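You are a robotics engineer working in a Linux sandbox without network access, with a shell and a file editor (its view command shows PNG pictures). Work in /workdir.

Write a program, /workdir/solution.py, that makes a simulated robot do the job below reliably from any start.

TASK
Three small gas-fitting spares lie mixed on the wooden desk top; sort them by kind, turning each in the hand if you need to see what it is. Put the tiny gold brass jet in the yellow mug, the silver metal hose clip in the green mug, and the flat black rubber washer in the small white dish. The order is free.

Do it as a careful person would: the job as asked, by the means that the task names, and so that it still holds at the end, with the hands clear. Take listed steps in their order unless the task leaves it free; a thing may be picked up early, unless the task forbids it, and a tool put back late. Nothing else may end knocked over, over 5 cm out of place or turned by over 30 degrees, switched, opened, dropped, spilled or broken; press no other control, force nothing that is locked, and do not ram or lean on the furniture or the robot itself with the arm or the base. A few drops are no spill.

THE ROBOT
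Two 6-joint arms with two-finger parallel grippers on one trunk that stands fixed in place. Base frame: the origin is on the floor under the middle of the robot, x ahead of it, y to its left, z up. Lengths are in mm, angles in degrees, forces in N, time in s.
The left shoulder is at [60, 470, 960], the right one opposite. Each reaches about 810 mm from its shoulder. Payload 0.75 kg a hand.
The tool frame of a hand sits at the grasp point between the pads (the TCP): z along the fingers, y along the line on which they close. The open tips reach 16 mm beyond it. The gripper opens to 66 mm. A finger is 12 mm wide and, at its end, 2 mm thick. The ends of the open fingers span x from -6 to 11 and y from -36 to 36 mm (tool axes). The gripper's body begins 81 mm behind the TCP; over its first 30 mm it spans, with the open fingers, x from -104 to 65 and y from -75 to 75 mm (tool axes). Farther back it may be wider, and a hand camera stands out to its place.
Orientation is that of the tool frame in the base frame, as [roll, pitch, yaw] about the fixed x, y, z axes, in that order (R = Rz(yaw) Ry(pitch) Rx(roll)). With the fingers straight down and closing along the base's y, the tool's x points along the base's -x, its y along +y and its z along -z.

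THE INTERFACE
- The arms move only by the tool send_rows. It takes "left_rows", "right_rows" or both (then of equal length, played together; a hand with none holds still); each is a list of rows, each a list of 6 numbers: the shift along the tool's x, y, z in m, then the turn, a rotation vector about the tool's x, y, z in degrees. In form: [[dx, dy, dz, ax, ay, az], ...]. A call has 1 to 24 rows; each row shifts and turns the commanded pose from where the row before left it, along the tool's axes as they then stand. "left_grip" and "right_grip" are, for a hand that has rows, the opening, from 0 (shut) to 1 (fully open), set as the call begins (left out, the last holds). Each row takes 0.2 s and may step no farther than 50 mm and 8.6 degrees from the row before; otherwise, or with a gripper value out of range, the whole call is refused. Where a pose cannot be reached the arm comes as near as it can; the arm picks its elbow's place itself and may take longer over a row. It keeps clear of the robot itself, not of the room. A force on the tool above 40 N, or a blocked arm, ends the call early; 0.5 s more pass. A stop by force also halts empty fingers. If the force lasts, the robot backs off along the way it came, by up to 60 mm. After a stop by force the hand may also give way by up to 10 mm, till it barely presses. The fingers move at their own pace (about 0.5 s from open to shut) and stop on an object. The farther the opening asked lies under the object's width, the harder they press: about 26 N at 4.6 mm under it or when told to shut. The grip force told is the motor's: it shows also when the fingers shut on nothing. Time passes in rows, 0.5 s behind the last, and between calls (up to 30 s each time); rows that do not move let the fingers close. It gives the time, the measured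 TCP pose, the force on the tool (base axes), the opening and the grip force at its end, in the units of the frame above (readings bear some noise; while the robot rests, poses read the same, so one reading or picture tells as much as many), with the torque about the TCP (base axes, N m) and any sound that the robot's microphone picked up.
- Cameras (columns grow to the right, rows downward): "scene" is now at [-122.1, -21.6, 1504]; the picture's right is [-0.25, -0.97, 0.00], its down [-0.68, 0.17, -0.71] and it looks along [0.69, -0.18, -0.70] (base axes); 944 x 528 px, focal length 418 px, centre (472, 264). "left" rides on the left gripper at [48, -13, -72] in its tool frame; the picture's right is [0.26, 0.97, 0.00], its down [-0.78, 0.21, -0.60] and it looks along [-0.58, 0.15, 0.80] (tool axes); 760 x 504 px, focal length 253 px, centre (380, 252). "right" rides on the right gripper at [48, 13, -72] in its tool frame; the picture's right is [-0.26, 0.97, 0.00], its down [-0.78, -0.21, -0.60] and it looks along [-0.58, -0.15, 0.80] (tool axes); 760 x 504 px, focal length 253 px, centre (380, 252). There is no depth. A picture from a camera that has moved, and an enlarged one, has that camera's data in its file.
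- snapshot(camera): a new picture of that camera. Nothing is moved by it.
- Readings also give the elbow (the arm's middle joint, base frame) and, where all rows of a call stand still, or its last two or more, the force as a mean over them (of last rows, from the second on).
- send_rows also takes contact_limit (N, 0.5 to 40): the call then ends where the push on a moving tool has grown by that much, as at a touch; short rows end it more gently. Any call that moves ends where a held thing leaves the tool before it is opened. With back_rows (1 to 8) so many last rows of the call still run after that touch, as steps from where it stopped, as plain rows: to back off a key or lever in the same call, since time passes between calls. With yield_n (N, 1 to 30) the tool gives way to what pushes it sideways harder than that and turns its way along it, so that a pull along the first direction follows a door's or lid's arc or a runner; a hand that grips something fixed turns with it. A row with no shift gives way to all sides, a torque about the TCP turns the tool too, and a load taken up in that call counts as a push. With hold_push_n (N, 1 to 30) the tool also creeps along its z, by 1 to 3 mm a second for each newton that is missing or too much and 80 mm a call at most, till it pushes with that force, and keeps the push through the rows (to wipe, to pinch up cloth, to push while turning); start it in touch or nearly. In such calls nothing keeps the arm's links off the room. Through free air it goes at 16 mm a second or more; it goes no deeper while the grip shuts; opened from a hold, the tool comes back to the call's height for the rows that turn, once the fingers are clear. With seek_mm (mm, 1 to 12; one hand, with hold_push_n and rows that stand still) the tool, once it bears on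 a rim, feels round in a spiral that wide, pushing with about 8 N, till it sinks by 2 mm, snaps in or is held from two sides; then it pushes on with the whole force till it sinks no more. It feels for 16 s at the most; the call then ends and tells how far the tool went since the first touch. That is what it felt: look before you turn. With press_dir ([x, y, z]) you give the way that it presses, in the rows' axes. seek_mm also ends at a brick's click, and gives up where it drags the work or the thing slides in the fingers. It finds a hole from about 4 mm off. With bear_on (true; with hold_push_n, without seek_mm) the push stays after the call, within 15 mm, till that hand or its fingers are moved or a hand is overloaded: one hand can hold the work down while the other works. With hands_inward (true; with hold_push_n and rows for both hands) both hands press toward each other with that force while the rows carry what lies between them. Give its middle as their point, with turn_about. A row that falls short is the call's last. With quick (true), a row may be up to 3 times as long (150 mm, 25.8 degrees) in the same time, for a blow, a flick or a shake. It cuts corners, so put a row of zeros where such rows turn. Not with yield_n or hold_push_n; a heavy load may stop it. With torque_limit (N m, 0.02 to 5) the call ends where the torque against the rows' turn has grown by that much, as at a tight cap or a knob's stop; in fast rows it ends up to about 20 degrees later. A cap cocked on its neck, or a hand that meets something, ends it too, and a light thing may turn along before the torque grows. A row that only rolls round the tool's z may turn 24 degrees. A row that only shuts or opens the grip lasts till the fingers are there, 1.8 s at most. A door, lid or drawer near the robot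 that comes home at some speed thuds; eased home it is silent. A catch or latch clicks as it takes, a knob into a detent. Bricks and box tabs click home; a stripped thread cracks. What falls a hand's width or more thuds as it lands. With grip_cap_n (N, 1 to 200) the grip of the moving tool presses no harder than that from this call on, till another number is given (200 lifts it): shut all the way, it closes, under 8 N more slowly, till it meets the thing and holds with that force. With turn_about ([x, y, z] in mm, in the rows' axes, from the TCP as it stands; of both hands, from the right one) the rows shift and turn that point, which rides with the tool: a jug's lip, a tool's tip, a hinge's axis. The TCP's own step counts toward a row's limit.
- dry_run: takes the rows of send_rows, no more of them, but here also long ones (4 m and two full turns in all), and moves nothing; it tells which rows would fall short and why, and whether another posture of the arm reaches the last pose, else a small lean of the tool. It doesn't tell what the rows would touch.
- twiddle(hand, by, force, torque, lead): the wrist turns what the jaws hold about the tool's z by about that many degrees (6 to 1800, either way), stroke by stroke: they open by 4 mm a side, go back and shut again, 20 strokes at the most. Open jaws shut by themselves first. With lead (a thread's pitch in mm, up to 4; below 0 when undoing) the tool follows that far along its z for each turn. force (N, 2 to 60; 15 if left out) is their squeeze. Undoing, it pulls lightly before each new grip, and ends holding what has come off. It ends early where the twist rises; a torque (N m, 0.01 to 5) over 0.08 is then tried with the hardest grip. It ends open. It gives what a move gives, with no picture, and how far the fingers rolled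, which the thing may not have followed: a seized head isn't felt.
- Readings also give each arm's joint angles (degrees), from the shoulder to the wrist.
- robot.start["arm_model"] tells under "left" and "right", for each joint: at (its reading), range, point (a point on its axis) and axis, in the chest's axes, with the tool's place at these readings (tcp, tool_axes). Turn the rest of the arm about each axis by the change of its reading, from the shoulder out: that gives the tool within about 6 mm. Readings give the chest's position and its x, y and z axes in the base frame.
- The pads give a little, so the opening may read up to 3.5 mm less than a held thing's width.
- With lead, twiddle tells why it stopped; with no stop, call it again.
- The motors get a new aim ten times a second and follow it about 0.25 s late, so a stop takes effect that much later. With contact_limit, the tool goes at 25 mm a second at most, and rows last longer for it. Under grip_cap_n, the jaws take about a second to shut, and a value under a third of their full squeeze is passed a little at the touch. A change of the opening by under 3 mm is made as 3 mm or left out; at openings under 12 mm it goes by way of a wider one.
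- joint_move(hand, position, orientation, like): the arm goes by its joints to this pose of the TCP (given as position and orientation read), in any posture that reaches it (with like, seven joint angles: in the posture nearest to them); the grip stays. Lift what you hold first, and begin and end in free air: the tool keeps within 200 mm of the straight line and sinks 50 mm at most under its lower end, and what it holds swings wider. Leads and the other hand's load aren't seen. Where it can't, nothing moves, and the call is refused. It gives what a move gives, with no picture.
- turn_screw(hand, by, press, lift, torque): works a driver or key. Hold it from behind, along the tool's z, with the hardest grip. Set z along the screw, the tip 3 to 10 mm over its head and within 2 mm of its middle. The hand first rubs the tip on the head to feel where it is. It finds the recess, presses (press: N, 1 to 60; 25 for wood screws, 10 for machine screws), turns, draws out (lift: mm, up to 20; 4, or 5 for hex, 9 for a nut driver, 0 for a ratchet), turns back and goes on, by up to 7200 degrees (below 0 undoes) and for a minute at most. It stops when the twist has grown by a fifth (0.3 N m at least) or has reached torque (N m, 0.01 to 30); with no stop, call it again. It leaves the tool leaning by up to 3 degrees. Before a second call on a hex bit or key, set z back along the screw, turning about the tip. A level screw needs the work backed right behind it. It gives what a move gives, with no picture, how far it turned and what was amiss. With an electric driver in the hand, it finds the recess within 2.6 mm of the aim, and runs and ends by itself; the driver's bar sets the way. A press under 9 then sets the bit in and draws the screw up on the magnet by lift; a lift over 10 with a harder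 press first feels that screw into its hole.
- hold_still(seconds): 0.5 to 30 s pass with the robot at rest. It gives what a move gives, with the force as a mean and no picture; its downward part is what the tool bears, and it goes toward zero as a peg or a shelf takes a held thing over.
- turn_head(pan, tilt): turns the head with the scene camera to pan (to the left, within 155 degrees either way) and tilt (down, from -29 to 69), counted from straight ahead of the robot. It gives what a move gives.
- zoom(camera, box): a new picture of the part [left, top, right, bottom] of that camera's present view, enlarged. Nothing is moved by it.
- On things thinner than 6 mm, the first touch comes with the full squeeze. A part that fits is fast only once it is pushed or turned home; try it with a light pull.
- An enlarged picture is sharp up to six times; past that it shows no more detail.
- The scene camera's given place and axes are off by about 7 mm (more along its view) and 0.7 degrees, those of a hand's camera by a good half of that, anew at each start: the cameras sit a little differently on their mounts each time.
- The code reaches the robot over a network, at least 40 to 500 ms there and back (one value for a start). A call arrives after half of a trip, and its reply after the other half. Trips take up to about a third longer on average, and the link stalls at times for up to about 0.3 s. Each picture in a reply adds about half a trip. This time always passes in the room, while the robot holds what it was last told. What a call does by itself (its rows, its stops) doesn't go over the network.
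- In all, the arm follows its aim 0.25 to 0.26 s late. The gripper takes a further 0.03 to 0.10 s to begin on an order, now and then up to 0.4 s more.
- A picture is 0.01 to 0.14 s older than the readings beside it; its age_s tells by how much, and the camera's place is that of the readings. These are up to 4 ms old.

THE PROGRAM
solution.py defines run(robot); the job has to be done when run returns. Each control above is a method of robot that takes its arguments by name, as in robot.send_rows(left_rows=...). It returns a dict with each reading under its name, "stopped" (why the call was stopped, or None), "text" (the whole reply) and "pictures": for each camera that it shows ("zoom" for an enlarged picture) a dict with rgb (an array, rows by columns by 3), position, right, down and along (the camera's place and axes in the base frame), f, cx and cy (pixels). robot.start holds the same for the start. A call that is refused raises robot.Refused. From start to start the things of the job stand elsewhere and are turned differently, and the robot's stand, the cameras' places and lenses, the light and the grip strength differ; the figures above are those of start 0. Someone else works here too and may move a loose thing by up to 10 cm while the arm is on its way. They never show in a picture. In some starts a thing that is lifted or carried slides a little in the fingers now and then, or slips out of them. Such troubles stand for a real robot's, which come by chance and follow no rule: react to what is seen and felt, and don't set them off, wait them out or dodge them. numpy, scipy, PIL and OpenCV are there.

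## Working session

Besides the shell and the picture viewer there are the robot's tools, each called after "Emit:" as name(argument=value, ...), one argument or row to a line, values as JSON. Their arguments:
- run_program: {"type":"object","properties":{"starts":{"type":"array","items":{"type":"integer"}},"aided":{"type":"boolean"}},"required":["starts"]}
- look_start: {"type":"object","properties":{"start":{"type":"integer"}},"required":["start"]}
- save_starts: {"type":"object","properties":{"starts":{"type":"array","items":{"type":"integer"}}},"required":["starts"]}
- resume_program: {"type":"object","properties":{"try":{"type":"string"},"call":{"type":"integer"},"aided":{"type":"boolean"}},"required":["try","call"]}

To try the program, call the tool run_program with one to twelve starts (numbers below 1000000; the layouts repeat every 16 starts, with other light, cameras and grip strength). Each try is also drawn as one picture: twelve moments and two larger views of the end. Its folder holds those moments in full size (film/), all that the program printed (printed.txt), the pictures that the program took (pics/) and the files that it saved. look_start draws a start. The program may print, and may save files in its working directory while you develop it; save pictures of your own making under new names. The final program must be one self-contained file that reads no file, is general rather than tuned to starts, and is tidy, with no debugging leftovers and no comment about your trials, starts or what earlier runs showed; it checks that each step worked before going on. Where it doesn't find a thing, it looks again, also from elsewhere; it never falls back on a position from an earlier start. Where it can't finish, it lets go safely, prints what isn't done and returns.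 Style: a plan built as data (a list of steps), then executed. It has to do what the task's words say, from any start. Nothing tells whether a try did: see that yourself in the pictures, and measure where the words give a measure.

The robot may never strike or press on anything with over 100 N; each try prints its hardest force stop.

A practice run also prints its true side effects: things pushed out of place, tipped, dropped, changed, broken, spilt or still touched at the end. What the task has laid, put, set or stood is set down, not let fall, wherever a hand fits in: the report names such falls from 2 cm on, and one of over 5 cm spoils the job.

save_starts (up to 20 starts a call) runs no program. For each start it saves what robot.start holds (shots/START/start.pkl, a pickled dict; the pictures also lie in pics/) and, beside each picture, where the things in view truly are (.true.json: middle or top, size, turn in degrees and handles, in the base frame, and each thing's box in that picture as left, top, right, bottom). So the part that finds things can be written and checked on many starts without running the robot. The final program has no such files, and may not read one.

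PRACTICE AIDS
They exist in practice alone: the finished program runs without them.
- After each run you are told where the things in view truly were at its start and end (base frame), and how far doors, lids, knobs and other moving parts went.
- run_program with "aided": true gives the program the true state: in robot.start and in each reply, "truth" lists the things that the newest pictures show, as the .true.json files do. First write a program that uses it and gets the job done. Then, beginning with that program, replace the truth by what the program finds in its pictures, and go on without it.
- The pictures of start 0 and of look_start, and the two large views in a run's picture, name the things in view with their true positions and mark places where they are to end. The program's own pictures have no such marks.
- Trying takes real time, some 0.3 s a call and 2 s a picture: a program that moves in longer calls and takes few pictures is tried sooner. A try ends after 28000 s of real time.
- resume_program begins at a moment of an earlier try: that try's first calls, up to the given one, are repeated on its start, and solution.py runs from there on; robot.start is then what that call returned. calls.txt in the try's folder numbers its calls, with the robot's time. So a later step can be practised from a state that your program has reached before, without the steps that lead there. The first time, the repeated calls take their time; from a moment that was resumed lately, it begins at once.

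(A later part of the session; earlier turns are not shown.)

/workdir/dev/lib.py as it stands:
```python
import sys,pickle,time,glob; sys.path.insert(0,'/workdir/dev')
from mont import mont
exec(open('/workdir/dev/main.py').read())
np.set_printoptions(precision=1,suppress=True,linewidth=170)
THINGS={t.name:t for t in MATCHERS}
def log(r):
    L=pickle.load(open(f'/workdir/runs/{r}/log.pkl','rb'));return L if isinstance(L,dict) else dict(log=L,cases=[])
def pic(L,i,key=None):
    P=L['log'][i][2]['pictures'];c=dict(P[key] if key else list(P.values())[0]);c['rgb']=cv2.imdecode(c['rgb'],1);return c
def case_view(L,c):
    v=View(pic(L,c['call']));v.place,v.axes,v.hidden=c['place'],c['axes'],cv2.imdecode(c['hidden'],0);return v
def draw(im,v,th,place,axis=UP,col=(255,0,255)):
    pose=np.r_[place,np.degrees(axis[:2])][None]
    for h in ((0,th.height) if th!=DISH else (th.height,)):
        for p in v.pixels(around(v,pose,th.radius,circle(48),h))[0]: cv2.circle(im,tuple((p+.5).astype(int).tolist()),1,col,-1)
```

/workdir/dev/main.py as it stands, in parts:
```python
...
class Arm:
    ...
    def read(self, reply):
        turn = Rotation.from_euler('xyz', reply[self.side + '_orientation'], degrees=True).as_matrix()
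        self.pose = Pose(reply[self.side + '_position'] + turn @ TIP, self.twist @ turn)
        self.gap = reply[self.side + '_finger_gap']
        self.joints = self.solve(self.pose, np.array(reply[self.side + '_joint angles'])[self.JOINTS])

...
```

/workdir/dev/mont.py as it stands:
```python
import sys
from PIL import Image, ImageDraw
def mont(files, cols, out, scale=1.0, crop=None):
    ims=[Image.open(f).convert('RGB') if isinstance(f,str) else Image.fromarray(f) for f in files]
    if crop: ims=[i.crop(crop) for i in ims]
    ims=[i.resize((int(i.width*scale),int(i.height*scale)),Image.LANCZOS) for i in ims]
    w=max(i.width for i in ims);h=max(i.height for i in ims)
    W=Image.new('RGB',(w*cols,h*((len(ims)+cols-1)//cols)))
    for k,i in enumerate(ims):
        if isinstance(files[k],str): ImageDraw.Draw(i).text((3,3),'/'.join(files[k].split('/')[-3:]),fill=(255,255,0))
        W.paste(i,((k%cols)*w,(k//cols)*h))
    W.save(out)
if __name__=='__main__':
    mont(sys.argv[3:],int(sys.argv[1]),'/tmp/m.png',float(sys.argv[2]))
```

```bash
cd /workdir; cat src/b_vision.py; cat dev/wrap.py; cat dev/sm.sh; cat dev/cs.py
```

```text
# ---------------------------------------------------------------- seeing

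def wood_tint(rgb):
    """The wood's red-green and green-blue differences. Under any colour cast it is the brownest large area."""
    red, green, blue = cv2.split(np.log(cv2.blur(rgb, (5, 5))[::4, ::4] + 8))
    warm, gold = red - green, green - blue
    brown = 0.55 * warm + 0.83 * gold
    brown[(np.abs(0.83 * warm - 0.55 * gold + 0.03) > 0.12) | (brown > 0.85)] = -1
    wood = brown > np.percentile(brown, 96) - 0.17
    return np.median(warm[wood]), np.median(gold[wood])


class View:
    """A picture with its camera. Samples that fall outside it or on the fingers are NaN."""

    def __init__(self, picture):
        self.place = np.array(picture['position'], float)
        self.axes = np.array([picture['right'], picture['down'], picture['along']], float)
        self.focal = float(picture['f'])
        self.centre = np.array([picture['cx'], picture['cy']], float) - 0.5
        self.rgb = np.asarray(picture['rgb'], np.float32)[..., :3]
        self.hidden = np.zeros(self.rgb.shape[:2], np.uint8)
        self.wood_tint = wood_tint(self.rgb)

    def pixels(self, points):
        local = (points - self.place) @ self.axes.T
        depth = np.maximum(local[..., 2:], 1e-3)
        return np.clip(local[..., :2] / depth * self.focal + self.centre, -2e4, 2e4)

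    def scale(self, points):
        """Pixels per mm at these points."""
        return self.focal / np.maximum((points - self.place) @ self.axes[2], 20)

    def hide(self, points, margin):
        hull = cv2.convexHull(self.pixels(points).astype(np.int32))
        cv2.fillConvexPoly(self.hidden, hull, 1)
        cv2.polylines(self.hidden, [hull], True, 1, max(1, int(2 * margin * self.scale(points[0]))))

    def colours(self, blur):
        """Log colours, with their red-green and green-blue differences counted from those of the wood."""
        light = np.log(cv2.GaussianBlur(self.rgb, (0, 0), max(blur, 0.5)) + 8)
        light[self.hidden > 0] = np.nan
        red, green, blue = cv2.split(light)
        return light, red - green - float(self.wood_tint[0]), green - blue - float(self.wood_tint[1])

    def sample(self, image, pixels):
        flat = pixels.reshape(len(pixels), -1, 2).astype(np.float32)
        values = cv2.remap(image, flat, None, cv2.INTER_LINEAR, borderValue=(np.nan,) * 4)
        return values.reshape(pixels.shape[:-1] + image.shape[2:])

    def outline(self, curves):
        """Pixels of curves that run anticlockwise as seen, and the outward direction at each."""
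        pixels = self.pixels(curves).astype(np.float32)
        return pixels, unit(np.gradient(pixels, axis=1)[..., ::-1] * np.float32([-1, 1]))

    def across(self, image, curves, offsets):
        """For each offset, samples that far outside the curves."""
        pixels, outward = self.outline(curves)
        outward *= self.scale(curves)[..., None]
        return [self.sample(image, pixels + np.float32(offset) * outward) for offset in offsets]


def woodiness(warm, gold):
    return ramp(warm, -0.12, -0.06) * ramp(warm, 0.5, 0.35) * ramp(gold, -0.22, -0.14) * ramp(gold, 0.45, 0.3)


def mug_colour(mug, warm, gold):
    chroma = gold - warm
    green = ramp(-warm - 0.3 * chroma, -0.05, 0.05)
    return ramp(chroma, 0.1, 0.45) * (green if mug == GREEN_MUG else 1 - green)


def seen_mean(values, least=0.6):
    """Mean over what is in view; it counts for less where under this share is."""
    seen = np.isfinite(values)
    return np.where(seen, values, 0).sum(1) / np.maximum(seen.sum(1), least * values.shape[1])


def cylinder(place, radius, height):
    ring = place + radius * heading(np.arange(0, 360, 15.0))
    return np.vstack([ring, ring + UP * height])


def around(view, poses, radius, angle, height):
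    """Points round upright things. A pose is the foot's middle and two tilts; angle 0 faces the camera."""
    foot = poses[:, None, :3]
    tilt = np.radians(poses[:, None, 3:5])
    axis = unit(np.concatenate([tilt, np.ones_like(tilt[..., :1])], -1))
    side = unit(np.cross(axis, view.place - foot))
    front = np.cross(side, axis)
    parts = (radius * np.cos(angle), radius * np.sin(angle), height + 0 * angle)
    return foot + sum(part[..., None] * way for part, way in zip(parts, (front, side, axis)))


def circle(count):
    return (np.arange(count) + 0.5) * 2 * np.pi / count


def rim_steps(view, vessel, blue, poses, edge):
    """A glazed rim holds more blue than the wood or paint outside it."""
    rim = around(view, poses, vessel.radius, circle(40), vessel.height)
    inner, outer = view.across(blue, rim, (-edge, edge))
    return np.tanh((inner - outer) / 0.4)


def match_mug(view, mug, edge, scale):
    light, warm, gold = view.colours(0.35 * edge * scale)
    colour, blue = mug_colour(mug, warm, gold), np.log(np.exp(light[..., 2]) + 33)
    arc, rise = np.linspace(-0.9, 0.9, 12), np.linspace(12, mug.height - 8, 10)

    def wall(poses, angle, height):
        return around(view, poses, np.interp(height, *MUG_PROFILE.T), angle, height)

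    def score(poses):
        limb = np.arccos(np.minimum(mug.radius / apart(poses, view.place), 0.9))[:, None]
        steps = []
        for angle, height in ((limb * arc, MUG_PROFILE[0, 0]), (limb + 0 * rise, rise), (-limb + 0 * rise, rise[::-1])):
            inner, outer = view.across(colour, wall(poses, angle, height), (-edge, edge))
            steps.append(np.tanh((inner - outer) / 0.5))
        rim, sides = seen_mean(rim_steps(view, mug, blue, poses, edge)), seen_mean(np.hstack(steps), 0.5)
        outline = np.sqrt(np.maximum(rim, 0) * np.maximum(sides, 0))
        body = wall(poses, limb * np.tile([-0.7, 0, 0.7], len(rise)), np.repeat(rise, 3))
        return outline * ramp(seen_mean(view.sample(colour, view.pixels(body)), 0.3), 0.1, 0.7)
    return score


def match_dish(view, dish, edge, scale):
    light, warm, gold = view.colours(0.35 * edge * scale)
    blue = light[..., 2].copy()
    white = ramp(warm, -0.05, -0.11) * ramp(warm, -0.4, -0.3) * ramp(gold, 0.1, -0.05)
    paint = sum(mug_colour(mug, warm, gold) for mug in MUGS)

    def score(poses):
        inside = view.pixels(around(view, poses, dish.radius * np.tile([0.4, 0.8], 12), circle(24), dish.height))
        below = view.pixels(around(view, poses, dish.radius, np.linspace(-0.8, 0.8, 7), dish.height / 3))
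        return (seen_mean(rim_steps(view, dish, blue, poses, edge))
                * ramp(seen_mean(view.sample(white, inside), 0.4), 0.2, 0.8)
                * ramp(seen_mean(view.sample(paint, below), 0.1), 0.8, 0.5))
    return score


def match_washer(view, washer, edge, scale):
    red = view.colours(0.35 * edge * scale)[0][..., 0].copy()
    angle, usual = circle(36), np.nanmedian(red[::8, ::8])
    height = np.where(np.cos(angle) > 0.1, 0, washer.height)

    def lying(poses):
        inner, outer = view.across(red, around(view, poses, washer.radius, angle, height), (-edge, edge))
        face = view.sample(red, view.pixels(around(view, poses, 8.0, circle(8), washer.height)))
        hole = view.sample(red, view.pixels(poses[:, None, :3] + UP * washer.height / 2))
        outline = seen_mean(np.tanh((outer - inner) / 0.7), 0.75)
        black = ramp(seen_mean(outer, 0.01) - seen_mean(face, 0.01), 0.5, 0.95)
        return outline * black * (0.5 + 0.5 * ramp(seen_mean(hole - face), 0.0, 0.3))

    def ring(middle, radius, across, up):
        spokes = np.cos(circle(10))[:, None] * across + np.sin(circle(10))[:, None] * up
        return view.sample(red, view.pixels(middle + radius * spokes))

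    def standing(poses):
        """After a fall it may stand on its rim, facing any way."""
        middle = poses[:, None, :3] + UP * washer.radius
        side = unit(np.cross(middle - view.place, UP))
        beyond = ring(middle, 1.35 * washer.radius, side, unit(np.cross(side, middle - view.place)))
        ends = view.sample(red, view.pixels(middle + np.outer([-8, 8], UP))).max(1, keepdims=True)
        values = seen_mean(ramp(beyond - ends, 0.3, 0.6) * ramp(beyond - usual, -1.1, -0.6), 0.8) ** 4
        likely = values > 0.2
        if likely.any():
            ground = seen_mean(beyond[likely], 0.01)[:, None]
            faces = [np.hstack([ring(middle[likely], radius, way, UP) for radius in (6.3, 9.5)])
                     for way in heading(np.arange(0, 180, 12.0))]
            values[likely] *= np.max([seen_mean(np.tanh((ground - face) / 0.6), 0.8) for face in faces], 0) ** 3
        return np.where(likely, 0.85 * values, 0)

    return lambda poses: np.maximum(lying(poses), standing(poses))


def match_jet(view, jet, edge, scale):
    """A lone patch of brass on the wood; yellow plastic is told from it by being brighter than its ground."""
    light, warm, gold = view.colours(0.35 * edge * scale)
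    brass = ramp(gold, 0.1, 0.45) * ramp(warm, -0.3, -0.15)
    wood, red = woodiness(warm, gold), light[..., 0].copy()
    spokes = np.stack([np.cos(circle(16)), np.sin(circle(16))], -1)

    def score(poses):
        middle = poses[:, None, :3] + UP * 0.41 * jet.height
        pixel, size = view.pixels(middle), view.scale(middle)[..., None] * jet.radius

        def ring(image, part):
            return view.sample(image, pixel + spokes * size * part)

        body = sum(seen_mean(ring(brass, part)) for part in (0.25, 0.55, 0.8, 1.05)) / 4
        alone = ramp(np.nan_to_num(ring(brass, 1.8), nan=0.6).mean(1), 0.6, 0.15)
        dull = ramp(seen_mean(ring(red, 0.7), 0.01) - seen_mean(ring(red, 1.8), 0.01), 0.65, 0.3)
        return body * alone * dull * ramp(seen_mean(ring(wood, 2.4), 0.3), 0.15, 0.7)
    return score


def match_clip(view, clip, edge, scale):
    """Polished metal takes any colour, so only the direction of its edges is compared."""
    light, warm, gold = view.colours(0.25 * scale)
    down, right = np.gradient(light * scale, axis=(0, 1))
    tensor = np.dstack([part.sum(-1) for part in (right ** 2 - down ** 2, 2 * right * down, right ** 2 + down ** 2)])
    tensor = cv2.GaussianBlur(tensor, (0, 0), max(0.4 * edge * scale, 0.4))
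    grain = tensor[..., :2] / (tensor[..., 2:] + 0.07 ** 2)
    plain_wood = woodiness(warm, gold) * ramp(np.linalg.norm(grain, axis=-1), 0.8, 0.4)

    def agreement(poses, angle, height):
        pixels, outward = view.outline(around(view, poses, clip.radius, angle, height))
        x, y = outward[..., 0], outward[..., 1]
        return (view.sample(grain, pixels) * np.stack([x * x - y * y, 2 * x * y], -1)).sum(-1)

    def score(poses):
        rim, foot = agreement(poses, circle(24), clip.height), agreement(poses, np.linspace(-1.2, 1.2, 9), 0)
        ring = 0.8 * seen_mean(np.minimum(rim, 3 * rim - 0.4), 0.85) + 0.2 * seen_mean(foot)
        beyond = view.pixels(around(view, poses, 2.2 * clip.radius, circle(12), 3.0))
        return ring * ramp(seen_mean(view.sample(plain_wood, beyond), 0.3), 0.1, 0.5)
    return score


MATCHERS = {DISH: match_dish, YELLOW_MUG: match_mug, GREEN_MUG: match_mug,
            WASHER: match_washer, JET: match_jet, CLIP: match_clip}
Sighting = namedtuple('Sighting', 'place axis match')


def matcher(view, thing, near, edge):
    """A function that rates poses of the thing; a wider edge forgives more."""
    return MATCHERS[thing](view, thing, edge, float(view.scale(near)))


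def search(view, thing, places, step):
    """The best match for a thing that stands on or between these places, which lie a step apart."""
    pixels = view.pixels(places + UP * thing.height / 2)
    size = view.scale(places)[:, None] * thing.radius
    places = places[((pixels > -size) & (pixels < view.hidden.shape[::-1] + size) & (size > 5)).all(1)]
    if not len(places):
        return Sighting(None, UP, 0.0)
    near = np.median(places, 0)
    coarse, fine = matcher(view, thing, near, max(step, thing.edge)), matcher(view, thing, near, thing.edge)
    poses = np.hstack([places, np.zeros((len(places), 2))])
    values = np.hstack([coarse(poses[first:first + 4000]) for first in range(0, len(poses), 4000)])
    found = []
    for _ in range(4):
        start = poses[np.argmax(values)]
        values[apart(poses, start) < thing.radius] = -1
        shift, match = maximise(lambda shifts: fine(start + np.pad(shifts, ((0, 0), (0, 3)))),
                                [0, 0], [step, step], rounds=5, count=64)
        found.append(Sighting(start[:3] + [*shift, 0], UP, match))
    return max(found, key=lambda sighting: sighting.match)


def measure(view, thing, place, tilt=4.0):
    """Fit distance and tilt as well, from the thing's known size and shape."""
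    ray = unit(place - view.place)
    pose, size = np.r_[place, 0, 0], thing.radius / 40
    for edge, spread in ((2.0, 1.0), (0.6, 0.3)):
        score = matcher(view, thing, place, thing.edge * edge)

        def poses(trials):
            return pose + trials[:, :5] + trials[:, 5:] * np.r_[ray, 0, 0]

        def rate(trials):
            trial = poses(trials)
            return score(trial) - 0.01 * (trial[:, 3:] ** 2).sum(1) / tilt ** 2

        best, _ = maximise(rate, np.zeros(6), spread * np.array([3 * size] * 3 + [tilt / 2] * 2 + [10]), rounds=14)
        pose = poses(best[None])[0]
    match = float(matcher(view, thing, place, thing.edge)(pose[None])[0])
    return Sighting(pose[:3], unit(np.r_[np.radians(pose[3:]), 1]), match)


def handle_direction(view, mug, place):
    """The way in which the handle points, judged by its colour beside the body and its edges in front of it."""
    ways, scale = heading(np.arange(0, 360, 6.0)), view.scale(place)
    body = np.zeros(view.hidden.shape, np.float32)
    rims = np.vstack([place + ways * (radius + 1) + UP * height for height, radius in MUG_PROFILE])
    cv2.fillConvexPoly(body, cv2.convexHull(view.pixels(rims).astype(np.int32)), 1)
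    light, warm, gold = view.colours(0.7)
    colour = np.nan_to_num(mug_colour(mug, warm, gold))
    wall = cv2.erode(((colour > 0.5) * body).astype(np.uint8), np.ones((int(3 * scale) | 1,) * 2, np.uint8))
    edges = ramp(np.nan_to_num(np.abs(np.gradient(light[..., 1], axis=1))) * scale, 0.04, 0.12) * wall
    loops = place + ways[:, None] * HANDLE[:, 1:] + UP * HANDLE[:, :1]
    beside = view.sample((colour - 0.3) * (1 - body), view.pixels(loops))
    flanks = [view.sample(cv2.dilate(edges, np.ones((3, 3))), view.pixels(loops + np.cross(ways, UP)[:, None] * side))
              for side in (-6.5, 6.5)]
    facing = ways @ (view.place - place) > 0
    return ways[np.argmax(np.nansum(beside + facing[:, None] * (sum(flanks) / 2 - 0.15), 1))]




# ================= DEV INSTRUMENTATION =================
import pickle as _pk, time as _tm, traceback as _tb
np.set_printoptions(precision=1, suppress=True, linewidth=170)
_LOG, _NOTES, _CASES = [], [], []
def _note(*a): _NOTES.append(' '.join(str(x) for x in a))
class _Rec:
    def __init__(s, robot): s._r = robot; s.start = robot.start; s.Refused = robot.Refused; s.n = 0; s.t = 0; _LOG.append(('start', {}, s._pack(robot.start)))
    def _pack(s, r):
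        r = dict(r); r['pictures'] = {k: dict(c, rgb=cv2.imencode('.png', c['rgb'])[1]) for k, c in (r.get('pictures') or {}).items()}
        return r
    def __getattr__(s, name):
        f = getattr(s._r, name)
        def call(**k):
            r = f(**k); s.n += 1; s.t = r.get('time_s', s.t); _LOG.append((name, k, s._pack(r)))
            if r.get('stopped'): _note('  STOPPED', r['stopped'][:70])
            if 'heard' in r['text']: _note('  ', r['text'][r['text'].index('heard'):][:40].replace('\n', ' '))
            if r.get('pictures'): _note('  [pic call %d %s]' % (len(_LOG) - 1, name))
            return r
        return call
_glide = Arm.glide
def _m(s, path, pace, opening=None, learn=False):
    p0 = s.pose.tip; pose = path[-1]
    if len(path) > 1: _note('  PATH', ' '.join('%d,%d,%d' % tuple(p.tip - 800 * UP) for p in path[::2]))
    _glide(s, path, pace, opening, learn)
    _note('  move#%d' % (len(_LOG) - 1), s.side[0], 'to', pose.tip, 'd', pose.tip - p0, 'off', s.pose.tip - pose.tip, 'rot', rotation_vector(s.pose.turn @ pose.turn.T), 'gap', s.gap, 'F', np.array(_LOG[-1][2][s.side + '_ft_force']), 'lag', np.array2string(s.command - s.joints, precision=2))
Arm.glide = _m
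_search = search
def search(view, thing, places, step):
    r = _search(view, thing, places, step)
    _CASES.append(dict(call=max([i for i, l in enumerate(_LOG) if l[2]['pictures']] + [0]), thing=thing.name, place=view.place, axes=view.axes, hidden=cv2.imencode('.png', view.hidden)[1], low=places.min(0), high=places.max(0), step=step, found=r.place, match=r.match))
    _note('  search', thing.name, r.place, '%.2f' % r.match); return r
_measure = measure
def measure(view, thing, place, tilt=4.0):
    r = _measure(view, thing, place, tilt); _note('  measure', thing.name, r.place, np.degrees(r.axis[:2]), '%.2f' % r.match); return r
_tri = Arm.triangulate
def _t(s, point, level):
    r = _tri(s, point, level); _note('  twist', rotation_vector(s.twist), 'point', r); return r
Arm.triangulate = _t
_td = Arm.touch_down
def _t2(s, pose, lowest, press=0.0):
    r = _td(s, pose, lowest, press); _note('  TOUCH %.1f' % r); return r
Arm.touch_down = _t2
_ca = Desk.changed_area
def _c3(s, view):
    r = _ca(s, view); _note('  CHANGE %d' % r); return r
Desk.changed_area = _c3
_ce = camera_error
def camera_error(*a):
    r = _ce(*a); _note('  lens', r[0], '%.2f' % r[1]); return r
_cg = choose_grasp
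def choose_grasp(desk, arms, spare, failed):
    g = _cg(desk, arms, spare, failed); P = np.array([placed(hand_points(HANDLING[spare].opening), grasp_pose(spare, desk.places[spare], g, h)) for h in (0, 18, 38, 62, 90)])
    _note('  GRASP', g.arm.side, 'swivel %.0f lean %.0f knee %d clear %.1f' % (g.azimuth - g.arm.azimuth(desk.places[spare]), g.lean, g.knee, desk.clearance(P, desk.room(spare, True))), 'handles', [int(np.degrees(np.arctan2(h[1], h[0]))) for h in desk.handles.values()]); return g
_cr = choose_release
def choose_release(desk, arm, vessel):
    e, d = _cr(desk, arm, vessel); _note('  RELEASE lean %.0f' % np.degrees(np.arccos(-d.turn[2, 2])), 'entry', e.tip - desk.places[vessel], 'deep', d.tip - desk.places[vessel]); return e, d
def _traced(f):
    def g(sorter, spare):
        _note('==', f.__name__, spare.name if spare else '- -', 'call', len(_LOG) - 1, 't', sorter.robot.t)
        try: return f(sorter, spare)
        except Setback as e: _note('!! SETBACK', e); raise
    return g
PLAN = [Step(_traced(a), s) for a, s in PLAN]
_run = run
def run(robot):
    rec = _Rec(robot); t = _tm.process_time()
    try: _run(rec)
    except Exception: print(_tb.format_exc()[-900:])
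    print('calls', rec.n, 'pics', sum(bool(l[2]['pictures']) for l in _LOG), 'cpu %.0f' % (_tm.process_time() - t))
    _pk.dump(dict(log=_LOG, cases=_CASES), open('log.pkl', 'wb')); open('notes.txt', 'w').write('\n'.join(_NOTES) + '\n')
#!/bin/sh
# short summary of a run's notes
grep -E "==|!!|GRASP|RELEASE|STOPPED|heard|measure|search" runs/$1/notes.txt | awk '/^==/{printf "\n%s %s(%s):",$2,$4,$6; next} /search/{gsub(/[\[\]]/,"");printf " %s %s",$3,$NF; next} {printf " {%s}",$0}' | sed 's/  */ /g'
from lib import *
L=log(sys.argv[1]);ims=[]
for i in map(int,sys.argv[4:]):
    cs=[c for c in L['cases'] if c['call']==i];v=case_view(L,cs[-1]);im=np.clip(255*(v.rgb/255)**0.7,0,255).astype(np.uint8)
    cv2.drawContours(im,cv2.findContours(v.hidden,cv2.RETR_LIST,cv2.CHAIN_APPROX_NONE)[0],-1,(0,255,255),1)
    for c in cs:
        if c['found'] is not None: draw(im,v,THINGS[c['thing']],c['found'])
    cv2.putText(im,'%d %.2f'%(i,cs[-1]['match']),(5,30),0,1,(255,255,0),2);ims.append(im)
mont(ims,int(sys.argv[2]),'/tmp/m.png',float(sys.argv[3]))
```

```bash
cd /workdir; dev/sm.sh 022_start155 | head -80
```

```text
free_hands washer(0):
locate washer(4): dish 0.94 mug 0.86 mug 0.84 washer 0.94 jet 0.71 clip 0.52 { GRASP left swivel 0 lean 9 knee 60 clear 28.6 handles [0, 0]}
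approach washer(7): washer 0.94 washer 0.93 washer 0.94 washer 0.95 {!! SETBACK something on the desk was moved}
free_hands jet(16):
locate jet(18): dish 0.96 mug 0.86 mug 0.84 washer 0.94 jet 0.71 clip 0.31 { GRASP right swivel -45 lean 18 knee 60 clear 20.9 handles [0, 0]}
approach jet(19): jet 0.73 jet 0.70 jet 0.72 jet 0.78 jet 0.80 jet 0.85
land jet(34): jet 0.87
grip jet(45):
carry jet(47): dish 0.96 mug 0.29 mug 0.00 { RELEASE lean 49 entry [-17.8 -13.2 109. ] deep [ 2.6 1.9 87. ]} mug 0.83 { measure yellow mug [641.3 -37.7 801.6] [-1.1 -0.2] 0.86}
put jet(50):
confirm jet(56):
free_hands clip(57):
locate clip(59): dish 0.96 mug 0.86 mug 0.84 washer 0.94 jet 0.07 clip 0.30 clip 0.17 clip 0.32 clip 0.35 clip 0.26 clip 0.33 clip 0.26 clip 0.26 clip 0.86 washer 0.88 clip 0.23 clip 0.27 clip 0.85 washer 0.90 clip 0.18 clip 0.59 washer 0.00 { GRASP right swivel 0 lean 30 knee 60 clear -8.8 handles [0, 0]}
approach clip(78): clip 0.86 washer 0.40 clip 0.29 clip 0.89 washer 0.32 clip 0.92 washer 0.19 clip 0.92 washer 0.00 clip 0.91 washer 0.00
land clip(93): clip 0.68 washer 0.00 clip 0.63 washer 0.00 clip 0.56 washer 0.00
grip clip(120):
carry clip(122): dish 0.61 mug 0.24 mug 0.02 { RELEASE lean 22 entry [ -7.5 -4.3 109. ] deep [ 7.2 4.1 67. ]} mug 0.31 { measure green mug [ 628.7 -151.6 796.2] [1.1 1.8] 0.37} dish 0.51 mug 0.86 mug 0.60 { RELEASE lean 22 entry [ -7.5 -4.3 109. ] deep [ 8.6 4.9 63. ]} mug 0.30 { measure green mug [ 628.7 -151. 794.3] [2. 1.2] 0.36} dish 0.51 mug 0.86 mug 0.60 { RELEASE lean 22 entry [ -7.5 -4.3 109. ] deep [ 8.6 4.9 63. ]} mug 0.40 { measure green mug [ 630. -148.9 786.1] [ 4.6 -0.4] 0.44} dish 0.39 mug 0.86 mug 0.35 { RELEASE lean 31 entry [-12.6 -7. 109. ] deep [ 7.4 4.1 71. ]} mug 0.27 { measure green mug [ 631.7 -145. 801.7] [-1.7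 -2.6] 0.37} {!! SETBACK the green mug is not where it was}
inspect -(137): {!! SETBACK something is in the way}
free_hands washer(140): {!! SETBACK something is in the way}
free_hands clip(143): {!! SETBACK something is in the way}
inspect -(146): dish 0.94 mug 0.86 mug 0.85 washer 0.94 jet 0.10 clip 0.49
free_hands washer(159):
locate washer(159): dish 0.94 mug 0.86 mug 0.84 washer 0.94 jet 0.11 clip 0.49 { GRASP left swivel -15 lean 9 knee 60 clear 33.2 handles [0, 0]}
approach washer(160): washer 0.94 washer 0.94 washer 0.94 washer 0.95 washer 0.95 washer 0.94
land washer(175): washer 0.94
grip washer(183):
carry washer(186): dish 0.95 mug 0.86 mug 0.84 {!! SETBACK it was put down for the other hand}
free_hands clip(194):
locate clip(197): dish 0.94 mug 0.86 mug 0.84 washer 0.93 jet 0.11 clip 0.49 clip 0.28 clip 0.67 washer 0.00 { GRASP right swivel -30 lean 36 knee 10 clear 3.1 handles [0, 0]}
approach clip(200): clip 0.78 washer 0.00 clip 0.30 clip 0.72 washer 0.00 clip 0.76 washer 0.00 clip 0.79 washer 0.00 clip 0.81 washer 0.00
land clip(215): clip 0.67 washer 0.00 clip 0.63 washer 0.00
grip clip(234):
carry clip(236): dish 0.55 mug 0.16 mug 0.51 { RELEASE lean 29 entry [-14.6 -8.3 109. ] deep [-0.1 -0.1 79. ]} mug 0.72 { measure green mug [ 630. -150.1 799.9] [-0.1 0.9] 0.73}
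put clip(239):
confirm clip(244):
inspect -(245): dish 0.94 mug 0.86 mug 0.84 washer 0.93 jet 0.08 clip 0.37
free_hands washer(248):
locate washer(248): dish 0.94 mug 0.86 mug 0.84 washer 0.93 jet 0.08 clip 0.38 { GRASP right swivel 0 lean 18 knee 60 clear 25.5 handles [0, 0]}
approach washer(249): washer 0.93 washer 0.93 washer 0.94 washer 0.94 washer 0.95 washer 0.96
land washer(264): washer 0.94
grip washer(272):
carry washer(275): dish 0.80 mug 0.15 mug 0.07 { RELEASE lean 10 entry [-2.3 -1.9 43.5] deep [-2.3 -1.9 7.5]} dish 0.89 { measure white dish [ 485.5 -128.7 800.1] [-0.1 0.4] 0.88}
put washer(278):
confirm washer(283): washer 0.94
inspect -(284): dish 0.94 mug 0.86 mug 0.84 washer 0.22 jet 0.07 clip 0.36
```

```bash
cd /workdir; awk '/== land hose clip call 93/,/== inspect/' runs/022_start155/notes.txt | cut -c1-190 | head -90; cd dev; python3 cs.py 022_start155 3 0.6 $(grep -E "pic call" ../runs/022_start155/notes.txt | awk '{print $3}' | awk '$1>=90 && $1<=125' | head -0) 2>/dev/null; cat pics.py
```

```text
== land hose clip call 93 t 156.4
  move#94 r to [559.2 -28.7 810.1] d [ 0.   0.3 -8.9] off [-1.4  0.1 -0.8] rot [-0.3  0.   0.1] gap 38.9 F [-7.2 -7.1  4.5] lag [-0.03 -0.35 -0.46  0.44 -0.26 -0.25]
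  move#95 r to [559.2 -28.7 810.1] d [ 1.4 -0.1  0.8] off [-0.5 -0.1 -2.2] rot [-0.2  0.3  0. ] gap 38.9 F [-10.8  -8.1   3.9] lag [-0.22 -0.68 -0.18  0.29 -0.51 -0.04]
  move#96 r to [559.2 -28.7 810.1] d [0.5 0.1 2.2] off [1.4 0.5 0.2] rot [ 0.1 -0.  -0.2] gap 38.7 F [12.4 11.4 -5.1] lag [-0.17 -3.41  0.47  0.18 -0.66 -0.18]
  move#97 r to [559.2 -28.7 806.6] d [-1.4 -0.5 -3.7] off [1.6 0.1 2.5] rot [ 0.2 -0.2 -0.1] gap 38.9 F [22.  20.1 -4.2] lag [-0.1  -3.34  0.61  0.06 -0.66  0.03]
  move#98 r to [559.2 -28.7 803.1] d [-1.6 -0.1 -6. ] off [2.1 0.8 1.3] rot [ 0.5 -0.5 -0.1] gap 38.7 F [-3.1 -2.8  5.7] lag [ 0.22 -0.31  0.28  0.06  0.1  -0.1 ]
  move#99 r to [559.2 -28.7 799.6] d [-2.1 -0.8 -4.8] off [1.6 0.5 4.8] rot [ 0.5 -0.2 -0.4] gap 38.7 F [-9.6 -9.3  8.3] lag [ 0.21 -0.    0.35  0.07  0.02 -0.45]
  move#100 r to [559.2 -28.7 796.1] d [-1.6 -0.5 -8.3] off [3.1 2.3 8. ] rot [ 1.1 -0.7 -0.2] gap 38.7 F [-1.3 -1.2 10.2] lag [ 0.24  0.25  0.3  -0.2   0.11 -0.05]
  move#101 r to [559.2 -28.7 801.1] d [-3.1 -2.3 -3. ] off [2.  1.4 3. ] rot [ 0.7 -0.3 -0.1] gap 38.7 F [8.8 6.3 6.3] lag [ 0.24 -0.25 -0.08 -0.26  0.41  0.1 ]
  TOUCH 804.1
  [pic call 102 zoom]
  lens [-5.4 -4.2  6.4] 0.56
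  search hose clip [558.  -32.1 804.1] 0.68
  search rubber washer [549.  -41.1 804.1] 0.00
  move#103 r to [561.1 -27.3 810.1] d [0. 0. 6.] off [-1.2 -1.  -5.5] rot [-0.2  0.5  0. ] gap 38.7 F [-19.5 -17.8   1.8] lag [ 0.2  -0.7  -0.27 -0.18 -0.05  0.07]
  move#104 r to [556.  -33.8 809.1] d [-4.  -5.6  4.5] off [1.  0.6 0.5] rot [ 0.2 -0.2 -0.2] gap 38.7 F [22.3 20.9 -5.6] lag [-0.24 -3.4   0.45  0.39 -0.38 -0.34]
  move#105 r to [556.  -33.8 805.6] d [-1.  -0.6 -4. ] off [ 0.3 -0.5 -1.4] rot [ 0.4  0.2 -0.3] gap 38.9 F [2.6 2.5 6. ] lag [-0.07 -0.4   0.22 -0.13 -0.08 -0.04]
  move#106 r to [556.  -33.8 802.1] d [-0.3  0.5 -2.1] off [1.3 0.5 2.4] rot [ 0.4 -0.2 -0.2] gap 38.7 F [-5.  -6.   5.9] lag [ 0.19 -0.21 -0.18  0.26 -0.24 -0.21]
  move#107 r to [556.  -33.8 798.6] d [-1.3 -0.5 -5.9] off [2.5 1.9 5.1] rot [ 1.1 -0.6 -0.4] gap 38.7 F [11.2  9.2 11.5] lag [ 0.23  0.1   0.15 -0.03  0.59 -0.22]
  move#108 r to [556.  -33.8 795.1] d [-2.5 -1.9 -8.6] off [2.5 2.1 8.9] rot [ 1.  -0.7 -0.2] gap 38.7 F [-14.5 -14.3   9.8] lag [ 0.22  0.41 -0.36 -0.03  0.53 -0.06]
  move#109 r to [556.  -33.8 801. ] d [-2.5 -2.1 -3. ] off [1.5 1.7 3.2] rot [ 0.8 -0.3 -0.5] gap 38.7 F [-13.6 -12.3   5.3] lag [ 0.16 -0.12 -0.32  0.12  0.62 -0.48]
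  TOUCH 804.2
  [pic call 110 zoom]
  lens [-5.3 -4.2  6.1] 0.54
  search hose clip [557.7 -32.5 804.2] 0.63
  search rubber washer [548.7 -41.5 804.2] 0.00
  move#111 r to [557.6 -32.2 810.2] d [0. 0. 6.] off [-1.3 -0.3 -5.7] rot [ 0.2  0.4 -0.2] gap 38.7 F [-12.5 -10.4   2.5] lag [ 0.16 -0.47 -0.63 -0.08  0.5  -0.06]
  move#112 r to [555.7 -34.3 809.2] d [-0.5 -1.8  4.7] off [-1.5  0.6  0.2] rot [ 0.4 -0.1 -0.2] gap 38.7 F [21.7 17.2 -5.5] lag [ 0.06 -3.   -0.39  0.24  0.29 -0.34]
  move#113 r to [555.7 -34.3 809.2] d [ 1.5 -0.6 -0.2] off [-1.4 -1.5 -4.6] rot [-0.1  0.3 -0. ] gap 38.9 F [-19.2 -16.    3.2] lag [-0.17 -0.47 -0.84  0.05  0.38 -0.16]
  move#114 r to [555.7 -34.3 809.2] d [1.4 1.5 4.6] off [ 0.5 -1.3 -1.1] rot [-0.2  0.1 -0.1] gap 38.7 F [-0.7 -2.  -8.7] lag [ 0.2  -3.21 -0.62  0.24  0.12 -0.21]
  move#115 r to [555.7 -34.3 809.2] d [-0.5  1.3  1.1] off [-0.7  0.5  0.1] rot [-0.1  0.1  0.3] gap 38.7 F [ 8.7  6.8 -5.8] lag [ 0.14 -3.21 -0.13  0.17 -0.04  0.13]
  move#116 r to [555.7 -34.3 805.7] d [ 0.7 -0.5 -3.6] off [-0.7 -0.2 -1. ] rot [-0.3  0.2  0.2] gap 38.7 F [-3.1 -4.5  5.1] lag [ 0.15 -0.58  0.02  0.23 -0.34  0.02]
  move#117 r to [555.7 -34.3 802.2] d [ 0.7  0.2 -2.5] off [-0.3  0.5  2.4] rot [-0.1  0.1  0.3] gap 38.7 F [-8. -7.  7.] lag [ 0.17 -0.34  0.16  0.05 -0.53  0.16]
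  move#118 r to [555.7 -34.3 798.7] d [ 0.3 -0.5 -5.9] off [1.3 1.9 5.6] rot [ 0.2 -0.4  0.2] gap 38.7 F [4.3 3.6 8.3] lag [ 0.14 -0.17  0.26  0.2  -0.2   0.01]
  move#119 r to [555.7 -34.3 801.3] d [-1.3 -1.9 -3. ] off [1.3 1.8 2.8] rot [ 0.5 -0.2 -0.3] gap 38.9 F [-2.7 -1.9  8.3] lag [-0.2  -0.19  0.21  0.11  0.26 -0.5 ]
  TOUCH 804.1
  [pic call 120 zoom]
  lens [-5.2 -4.1  6. ] 0.54
  search hose clip [558.  -32.7 804.1] 0.56
  search rubber washer [549.  -41.7 804.1] 0.00
== grip hose clip call 120 t 198.4
  [pic call 121 zoom]
  CHANGE 252
== carry hose clip call 122 t 201.1
  [pic call 123 zoom]
  search white dish [504.6 -22.8 804.1] 0.61
  search yellow mug [614.3 -49.6 804.1] 0.24
  search green mug [ 602.2 -153.8  804.1] 0.02
  RELEASE lean 22 entry [ -7.5  -4.3 109. ] deep [ 7.2  4.1 67. ]
  PATH 557,-32,14 557,-32,52 555,-43,52 553,-53,52 550,-64,52 548,-75,52 546,-85,52 543,-96,52 552,-107,88 561,-118,112 569,-129,112 578,-140,112 587,-150,112 595,-161,119
  move#124 r to [ 596.  -161.9  919.1] d [  38.3 -129.2  113.3] off [-0.4 -1.1 -1.6] rot [ 0.   0.3 -0.1] gap 5.1 F [-22.3 -12.4  -4.4] lag [-0.07 -0.45 -0.87  0.06  0.19  0.08]
  [pic call 125 snapshot]
  search green mug [ 627.2 -151.7  804.1] 0.31
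  measure green mug [ 628.7 -151.6  796.2] [1.1 1.8] 0.37
  PATH 595,-162,117 595,-162,117 578,-163,112 560,-164,112 542,-165,112 525,-166,52 507,-167,52 489,-168,52 486,-166,52 483,-165,52 480,-163,52 477,-162,52 474,-160,52 471,-159,52
  move#126 r to [ 472.  -159.3  818.1] d [-123.7    3.7  -99.4] off [1.4 1.5 3.3] rot [ 0.2 -0.2  0.2] gap 5.1 F [1.5 1.1 7.4] lag [ 0.2  -0.26  0.2  -0.4  -0.23  0.61]
  [pic call 127 zoom]
  search white dish [ 424.1 -137.4  804.1] 0.51
  search yellow mug [613.2 -49.9 804.1] 0.86
  search green mug [ 603.4 -158.   804.1] 0.60
  RELEASE lean 22 entry [ -7.5  -4.3 109. ] deep [ 8.6  4.9 63. ]
  PATH 473,-157,21 473,-157,52 485,-159,52 496,-161,52 508,-163,52 520,-164,52 532,-166,106 543,-168,112 552,-167,112 561,-166,112 569,-165,112 578,-164,112 587,-162,112 595,-161,119
  move#128 r to [ 596.  -161.9  919.1] d [122.6  -4.   97.7] off [-0.3 -0.6 -1.8] rot [-0.   0.1  0.3] gap 5.1 F [-22.9 -11.8  -4.6] lag [-0.09 -0.43 -0.97  0.03  0.37  0.18]
  [pic call 129 snapshot]
  search green mug [ 626.8 -151.3  804.1] 0.30
  measure green mug [ 628.7 -151.   794.3] [2.  1.2] 0.36
  PATH 595,-162,117 595,-162,117 578,-163,112 560,-164,112 542,-165,112 525,-166,52 507,-167,52 489,-168,52 486,-166,52 483,-165,52 480,-163,52 477,-162,52 474,-160,52 471,-159,52
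  move#130 r to [ 472.  -159.3  818.1] d [-123.7    3.2  -99.2] off [2.8 1.9 3.7] rot [ 0.3 -0.3  0.1] gap 5.1 F [ 1.2 -0.5  7.4] lag [ 0.24 -0.37  0.47 -0.32 -0.27  0.48]
  [pic call 131 zoom]
  search white dish [ 425.6 -137.   804.1] 0.51
  search yellow mug [613.1 -49.8 804.1] 0.86
  search green mug [ 603.6 -158.   804.1] 0.60
  RELEASE lean 22 entry [ -7.5  -4.3 109. ] deep [ 8.6  4.9 63. ]
  PATH 474,-157,21 474,-157,52 486,-159,52 497,-161,52 509,-162,52 520,-164,52 532,-166,106 543,-168,112 552,-167,112 561,-166,112 569,-165,112 578,-164,112 587,-162,112 595,-161,138
  move#132 r to [ 596.  -161.9  938.1] d [121.2  -4.4 116.3] off [ 1.3 -0.7 -2. ] rot [-0.   0.1  0.3] gap 5.1 F [-22.6 -12.8  -5.7] lag [ 0.   -0.81 -0.33 -0.01  0.11  0.28]
  [pic call 133 snapshot]
  search green mug [ 626.2 -150.3  804.1] 0.40
  measure green mug [ 630.  -148.9  786.1] [ 4.6 -0.4] 0.44
  [pic call 134 zoom]
  search white dish [ 517.1 -317.2  804.1] 0.39
  search yellow mug [613.  -49.8 804.1] 0.86
  search green mug [ 602.  -156.7  804.1] 0.35
  RELEASE lean 31 entry [-12.6  -7.  109. ] deep [ 7.4  4.1 71. ]
  PATH 597,-162,136 597,-162,136 600,-160,112 603,-158,112 606,-156,112 609,-154,112 612,-152,112 615,-150,112 617,-151,112 618,-152,112 620,-153,112 621,-154,112 623,-155,112 624,-156,158
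  move#135 r to [ 624.9 -156.5  958.1] d [27.7  6.1 22. ] off [0.2 0.1 1.3] rot [ 0.   0.  -0.1] gap 5.1 F [ 2.1  1.7 -7.6] lag [-0.19 -3.3  -0.19  0.22 -0.37 -0.02]
  [pic call 136 snapshot]
  search green mug [ 629.5 -149.4  804.1] 0.27
  measure green mug [ 631.7 -145.   801.7] [-1.7 -2.6] 0.37
  PATH 625,-156,159 625,-156,159 605,-155,112 586,-154,112 566,-153,106 547,-152,52 527,-151,52 507,-150,52 507,-151,52 507,-153,52 507,-154,52 507,-156,52 507,-157,52 507,-159,52
  move#137 r to [ 508.  -159.3  818.1] d [-117.2   -2.9 -141.3] off [2.1 0.6 4.7] rot [ 0.1 -0.2 -0.2] gap 5.1 F [-2.5  0.4  6.8] lag [-0.15 -0.15  0.31  0.53 -0.49 -0.63]
import sys,pickle,cv2; sys.path.insert(0,'/workdir/dev')
from mont import mont
L=pickle.load(open(f'/workdir/runs/{sys.argv[1]}/log.pkl','rb'))
if isinstance(L,dict): L=L['log']
ims=[cv2.imdecode(list(L[int(i)][2]['pictures'].values())[0]['rgb'],1) for i in sys.argv[4:]]
mont(ims,int(sys.argv[2]),'/tmp/m.png',float(sys.argv[3]))
```

```bash
cd /workdir/dev; grep "pic call" ../runs/022_start155/notes.txt | awk '{print $3}' | tr '\n' ' '; python3 pics.py 022_start155 3 0.6 79 91 93 102 110 120 121 123 125
```

```text
6 7 9 10 12 13 15 16 19 21 22 24 25 27 28 30 31 33 34 45 46 48 50 60 61 62 63 64 65 66 68 70 72 74 77 80 81 83 84 86 87 89 90 92 93 102 110 120 121 123 125 127 129 131 133 134 136 159 160 162 163 165 166 168 169 171 172 174 175 183 184 187 198 199 200 202 203 205 206 208 209 211 212 214 215 224 234 235 237 239 248 249 251 252 254 255 257 258 260 261 263 264 272 273 276 278 284 287 Traceback (most recent call last):
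  File "/workdir/dev/pics.py", line 5, in <module>
    ims=[cv2.imdecode(list(L[int(i)][2]['pictures'].values())[0]['rgb'],1) for i in sys.argv[4:]]
                      ~~~~~~~~~~~~~~~~~~~~~~~~~~~~~~~~~~~~~~~^^^
IndexError: list index out of range
```

View /tmp/m.png

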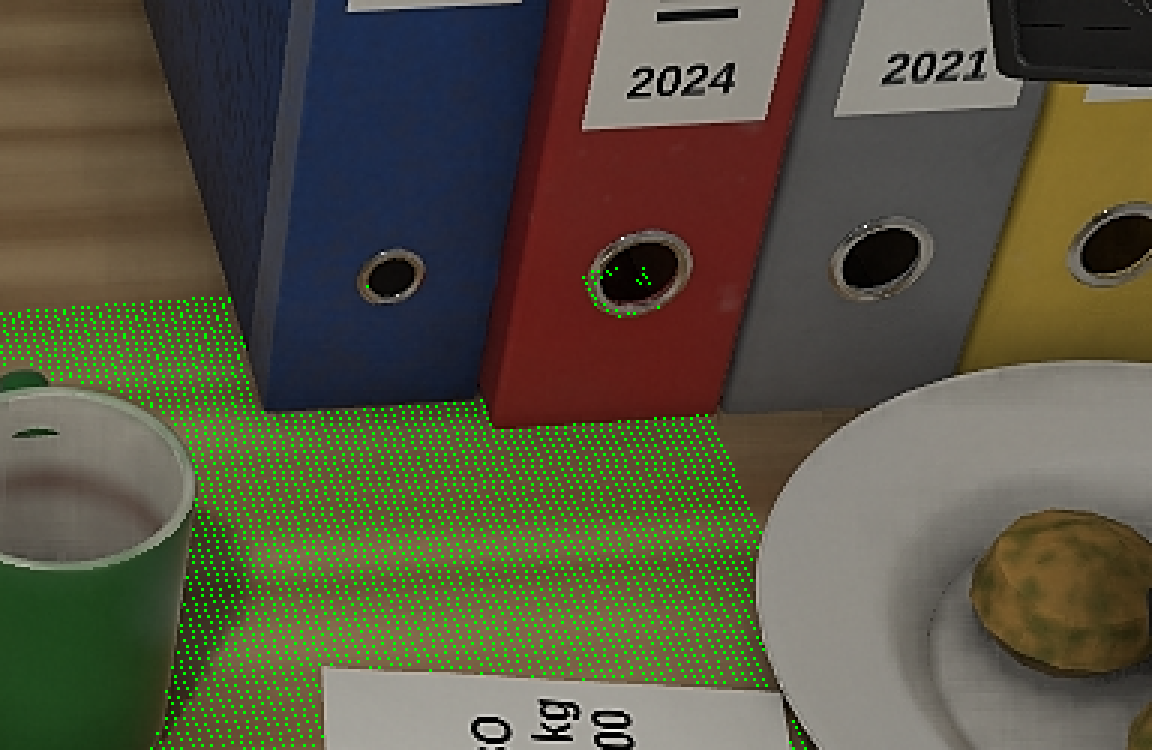

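```bash
cd /workdir/dev; python3 pics.py 022_start155 3 0.6 80 89 92 102 110 120 121 123 125
```

```text
(no output)
```

View /tmp/m.png

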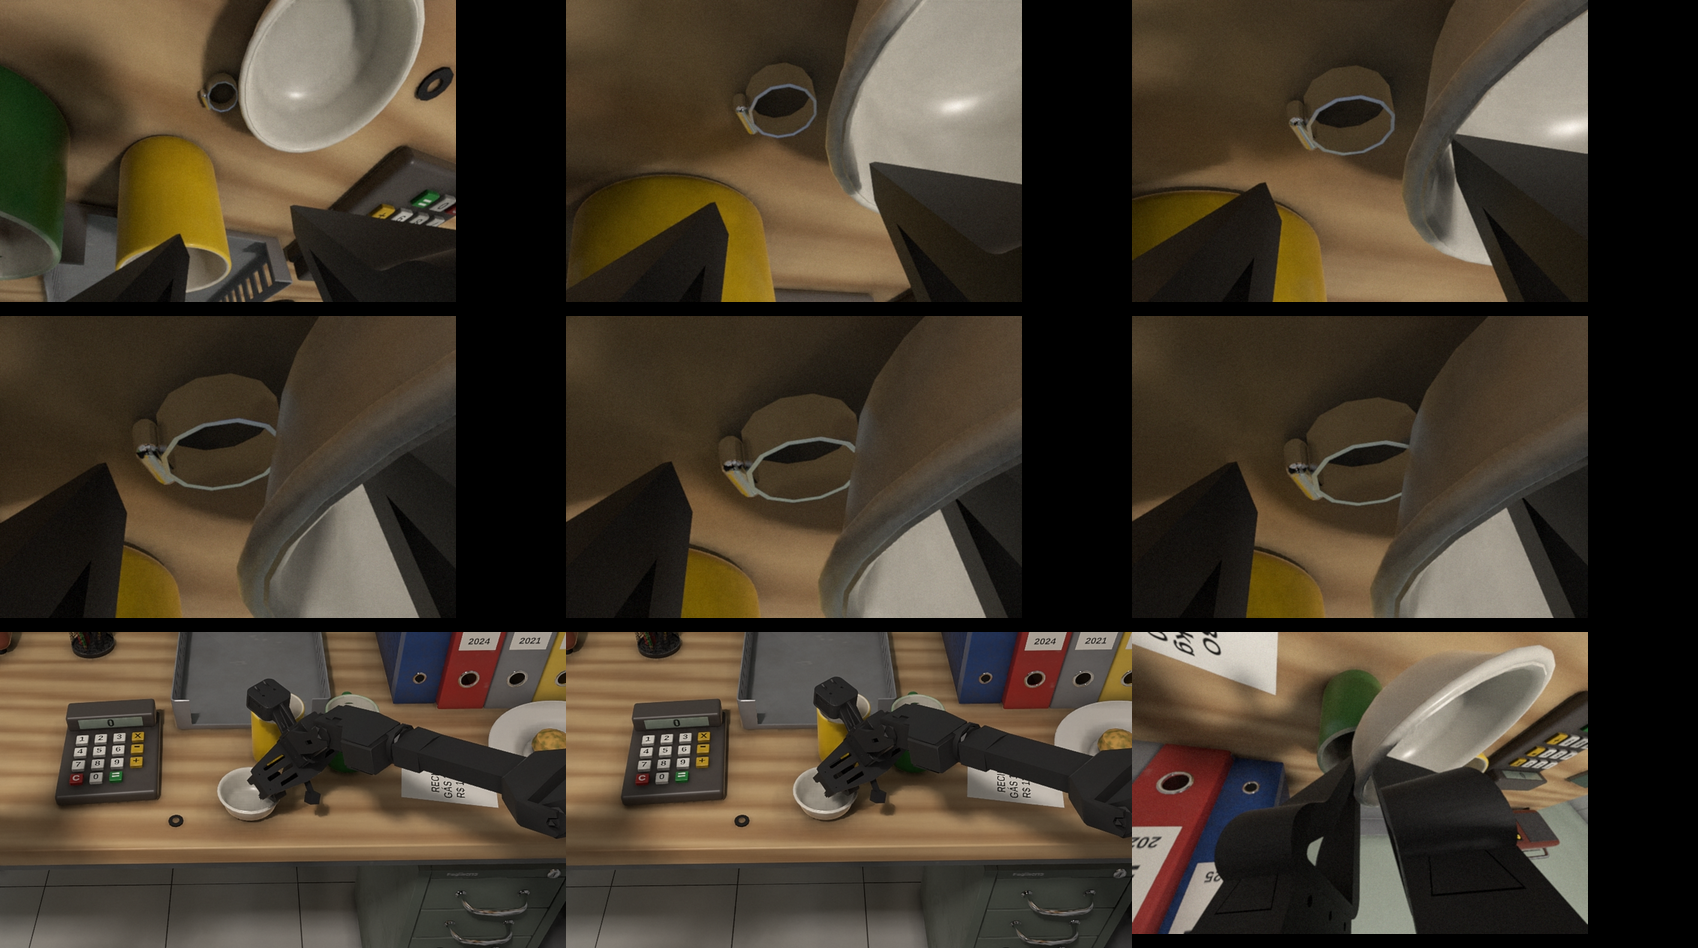

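```bash
cd /workdir; cat dev/lib.py; python3 - <<'E'
import glob,re,collections
G=collections.defaultdict(list);C=[]
for f in sorted(glob.glob('runs/0[12]*_*/notes.txt')):
    t=open(f).read().split('\n== ')
    for s in t:
        if s.startswith('carry'):
            g=re.findall(r'gap ([\d.]+)',s)
            if g: G[s.split()[2]].append((float(g[0]),f.split('/')[1]))
    for m in re.finditer(r'GRASP (.*) clear (\S+)',open(f).read()):
        C.append((float(m.group(2)),f.split('/')[1],m.group(1)))
for k,v in G.items():
    v.sort(); print(k,len(v),v[:5],v[-4:], v[len(v)//2])
C.sort(); print(len(C)); print(*C[:24],sep='\n')
E
```

```text
import sys,pickle,time,glob; sys.path.insert(0,'/workdir/dev')
from mont import mont
exec(open('/workdir/dev/main.py').read())
np.set_printoptions(precision=1,suppress=True,linewidth=170)
THINGS={t.name:t for t in MATCHERS}
def log(r):
    L=pickle.load(open(f'/workdir/runs/{r}/log.pkl','rb'));return L if isinstance(L,dict) else dict(log=L,cases=[])
def pic(L,i,key=None):
    P=L['log'][i][2]['pictures'];c=dict(P[key] if key else list(P.values())[0]);c['rgb']=cv2.imdecode(c['rgb'],1);return c
def case_view(L,c):
    v=View(pic(L,c['call']));v.place,v.axes,v.hidden=c['place'],c['axes'],cv2.imdecode(c['hidden'],0);return v
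def draw(im,v,th,place,axis=UP,col=(255,0,255)):
    pose=np.r_[place,np.degrees(axis[:2])][None]
    for h in ((0,th.height) if th!=DISH else (th.height,)):
        for p in v.pixels(around(v,pose,th.radius,circle(48),h))[0]: cv2.circle(im,tuple((p+.5).astype(int).tolist()),1,col,-1)
washer 78 [(19.0, '010_start9'), (19.0, '012_start9'), (19.1, '013_start15'), (19.2, '010_start1'), (19.2, '010_start1')] [(21.0, '022_start155'), (21.1, '018_start22'), (21.1, '020_start102'), (21.1, '021_start102')] (19.8, '022_start156')
jet 65 [(10.4, '022_start150'), (10.5, '015_start7'), (10.5, '022_start158'), (10.6, '013_start11'), (10.6, '013_start3')] [(12.3, '022_start156'), (12.4, '010_start1'), (12.4, '012_start1'), (12.4, '020_start106')] (10.8, '021_start125')
clip 62 [(5.1, '022_start155'), (17.9, '015_start7'), (17.9, '020_start110'), (17.9, '022_start155'), (18.0, '010_start9')] [(21.9, '022_start156'), (22.0, '020_start108'), (22.0, '022_start154'), (22.1, '021_start116')] (18.3, '022_start150')
272
(-11.1, '013_start13', 'left swivel 0 lean 39')
(-11.1, '013_start13', 'left swivel 0 lean 39')
(-11.1, '013_start13', 'left swivel 0 lean 39')
(-11.1, '013_start13', 'left swivel 0 lean 39')
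(-11.1, '013_start13', 'left swivel 0 lean 39')
(-11.1, '013_start13', 'left swivel 0 lean 39')
(-11.1, '016_start13', 'left swivel 0 lean 39 knee 60')
(-11.1, '017_start13', 'left swivel 15 lean 39 knee 10')
(-8.8, '022_start155', 'right swivel 0 lean 30 knee 60')
(-8.4, '019_start25', 'right swivel 0 lean 33 knee 10')
(-8.3, '019_start25', 'right swivel 15 lean 36 knee 60')
(-7.9, '012_start1', 'right swivel 15 lean 39')
(-7.6, '012_start1', 'right swivel 15 lean 39')
(-6.0, '019_start25', 'right swivel 30 lean 42 knee 60')
(-4.2, '010_start1', 'left swivel 0 lean 18')
(3.1, '022_start155', 'right swivel -30 lean 36 knee 10')
(9.1, '020_start111', 'right swivel 0 lean 9 knee 60')
(9.1, '022_start159', 'right swivel 0 lean 12 knee 60')
(10.3, '013_start15', 'right swivel 0 lean 9')
(11.1, '022_start153', 'left swivel 45 lean 33 knee 10')
(11.2, '013_start15', 'right swivel -60 lean 24')
(11.2, '021_start127', 'right swivel -15 lean 15 knee 60')
(11.3, '013_start15', 'right swivel 30 lean 18')
(12.8, '021_start113', 'right swivel -60 lean 24 knee 60')
```

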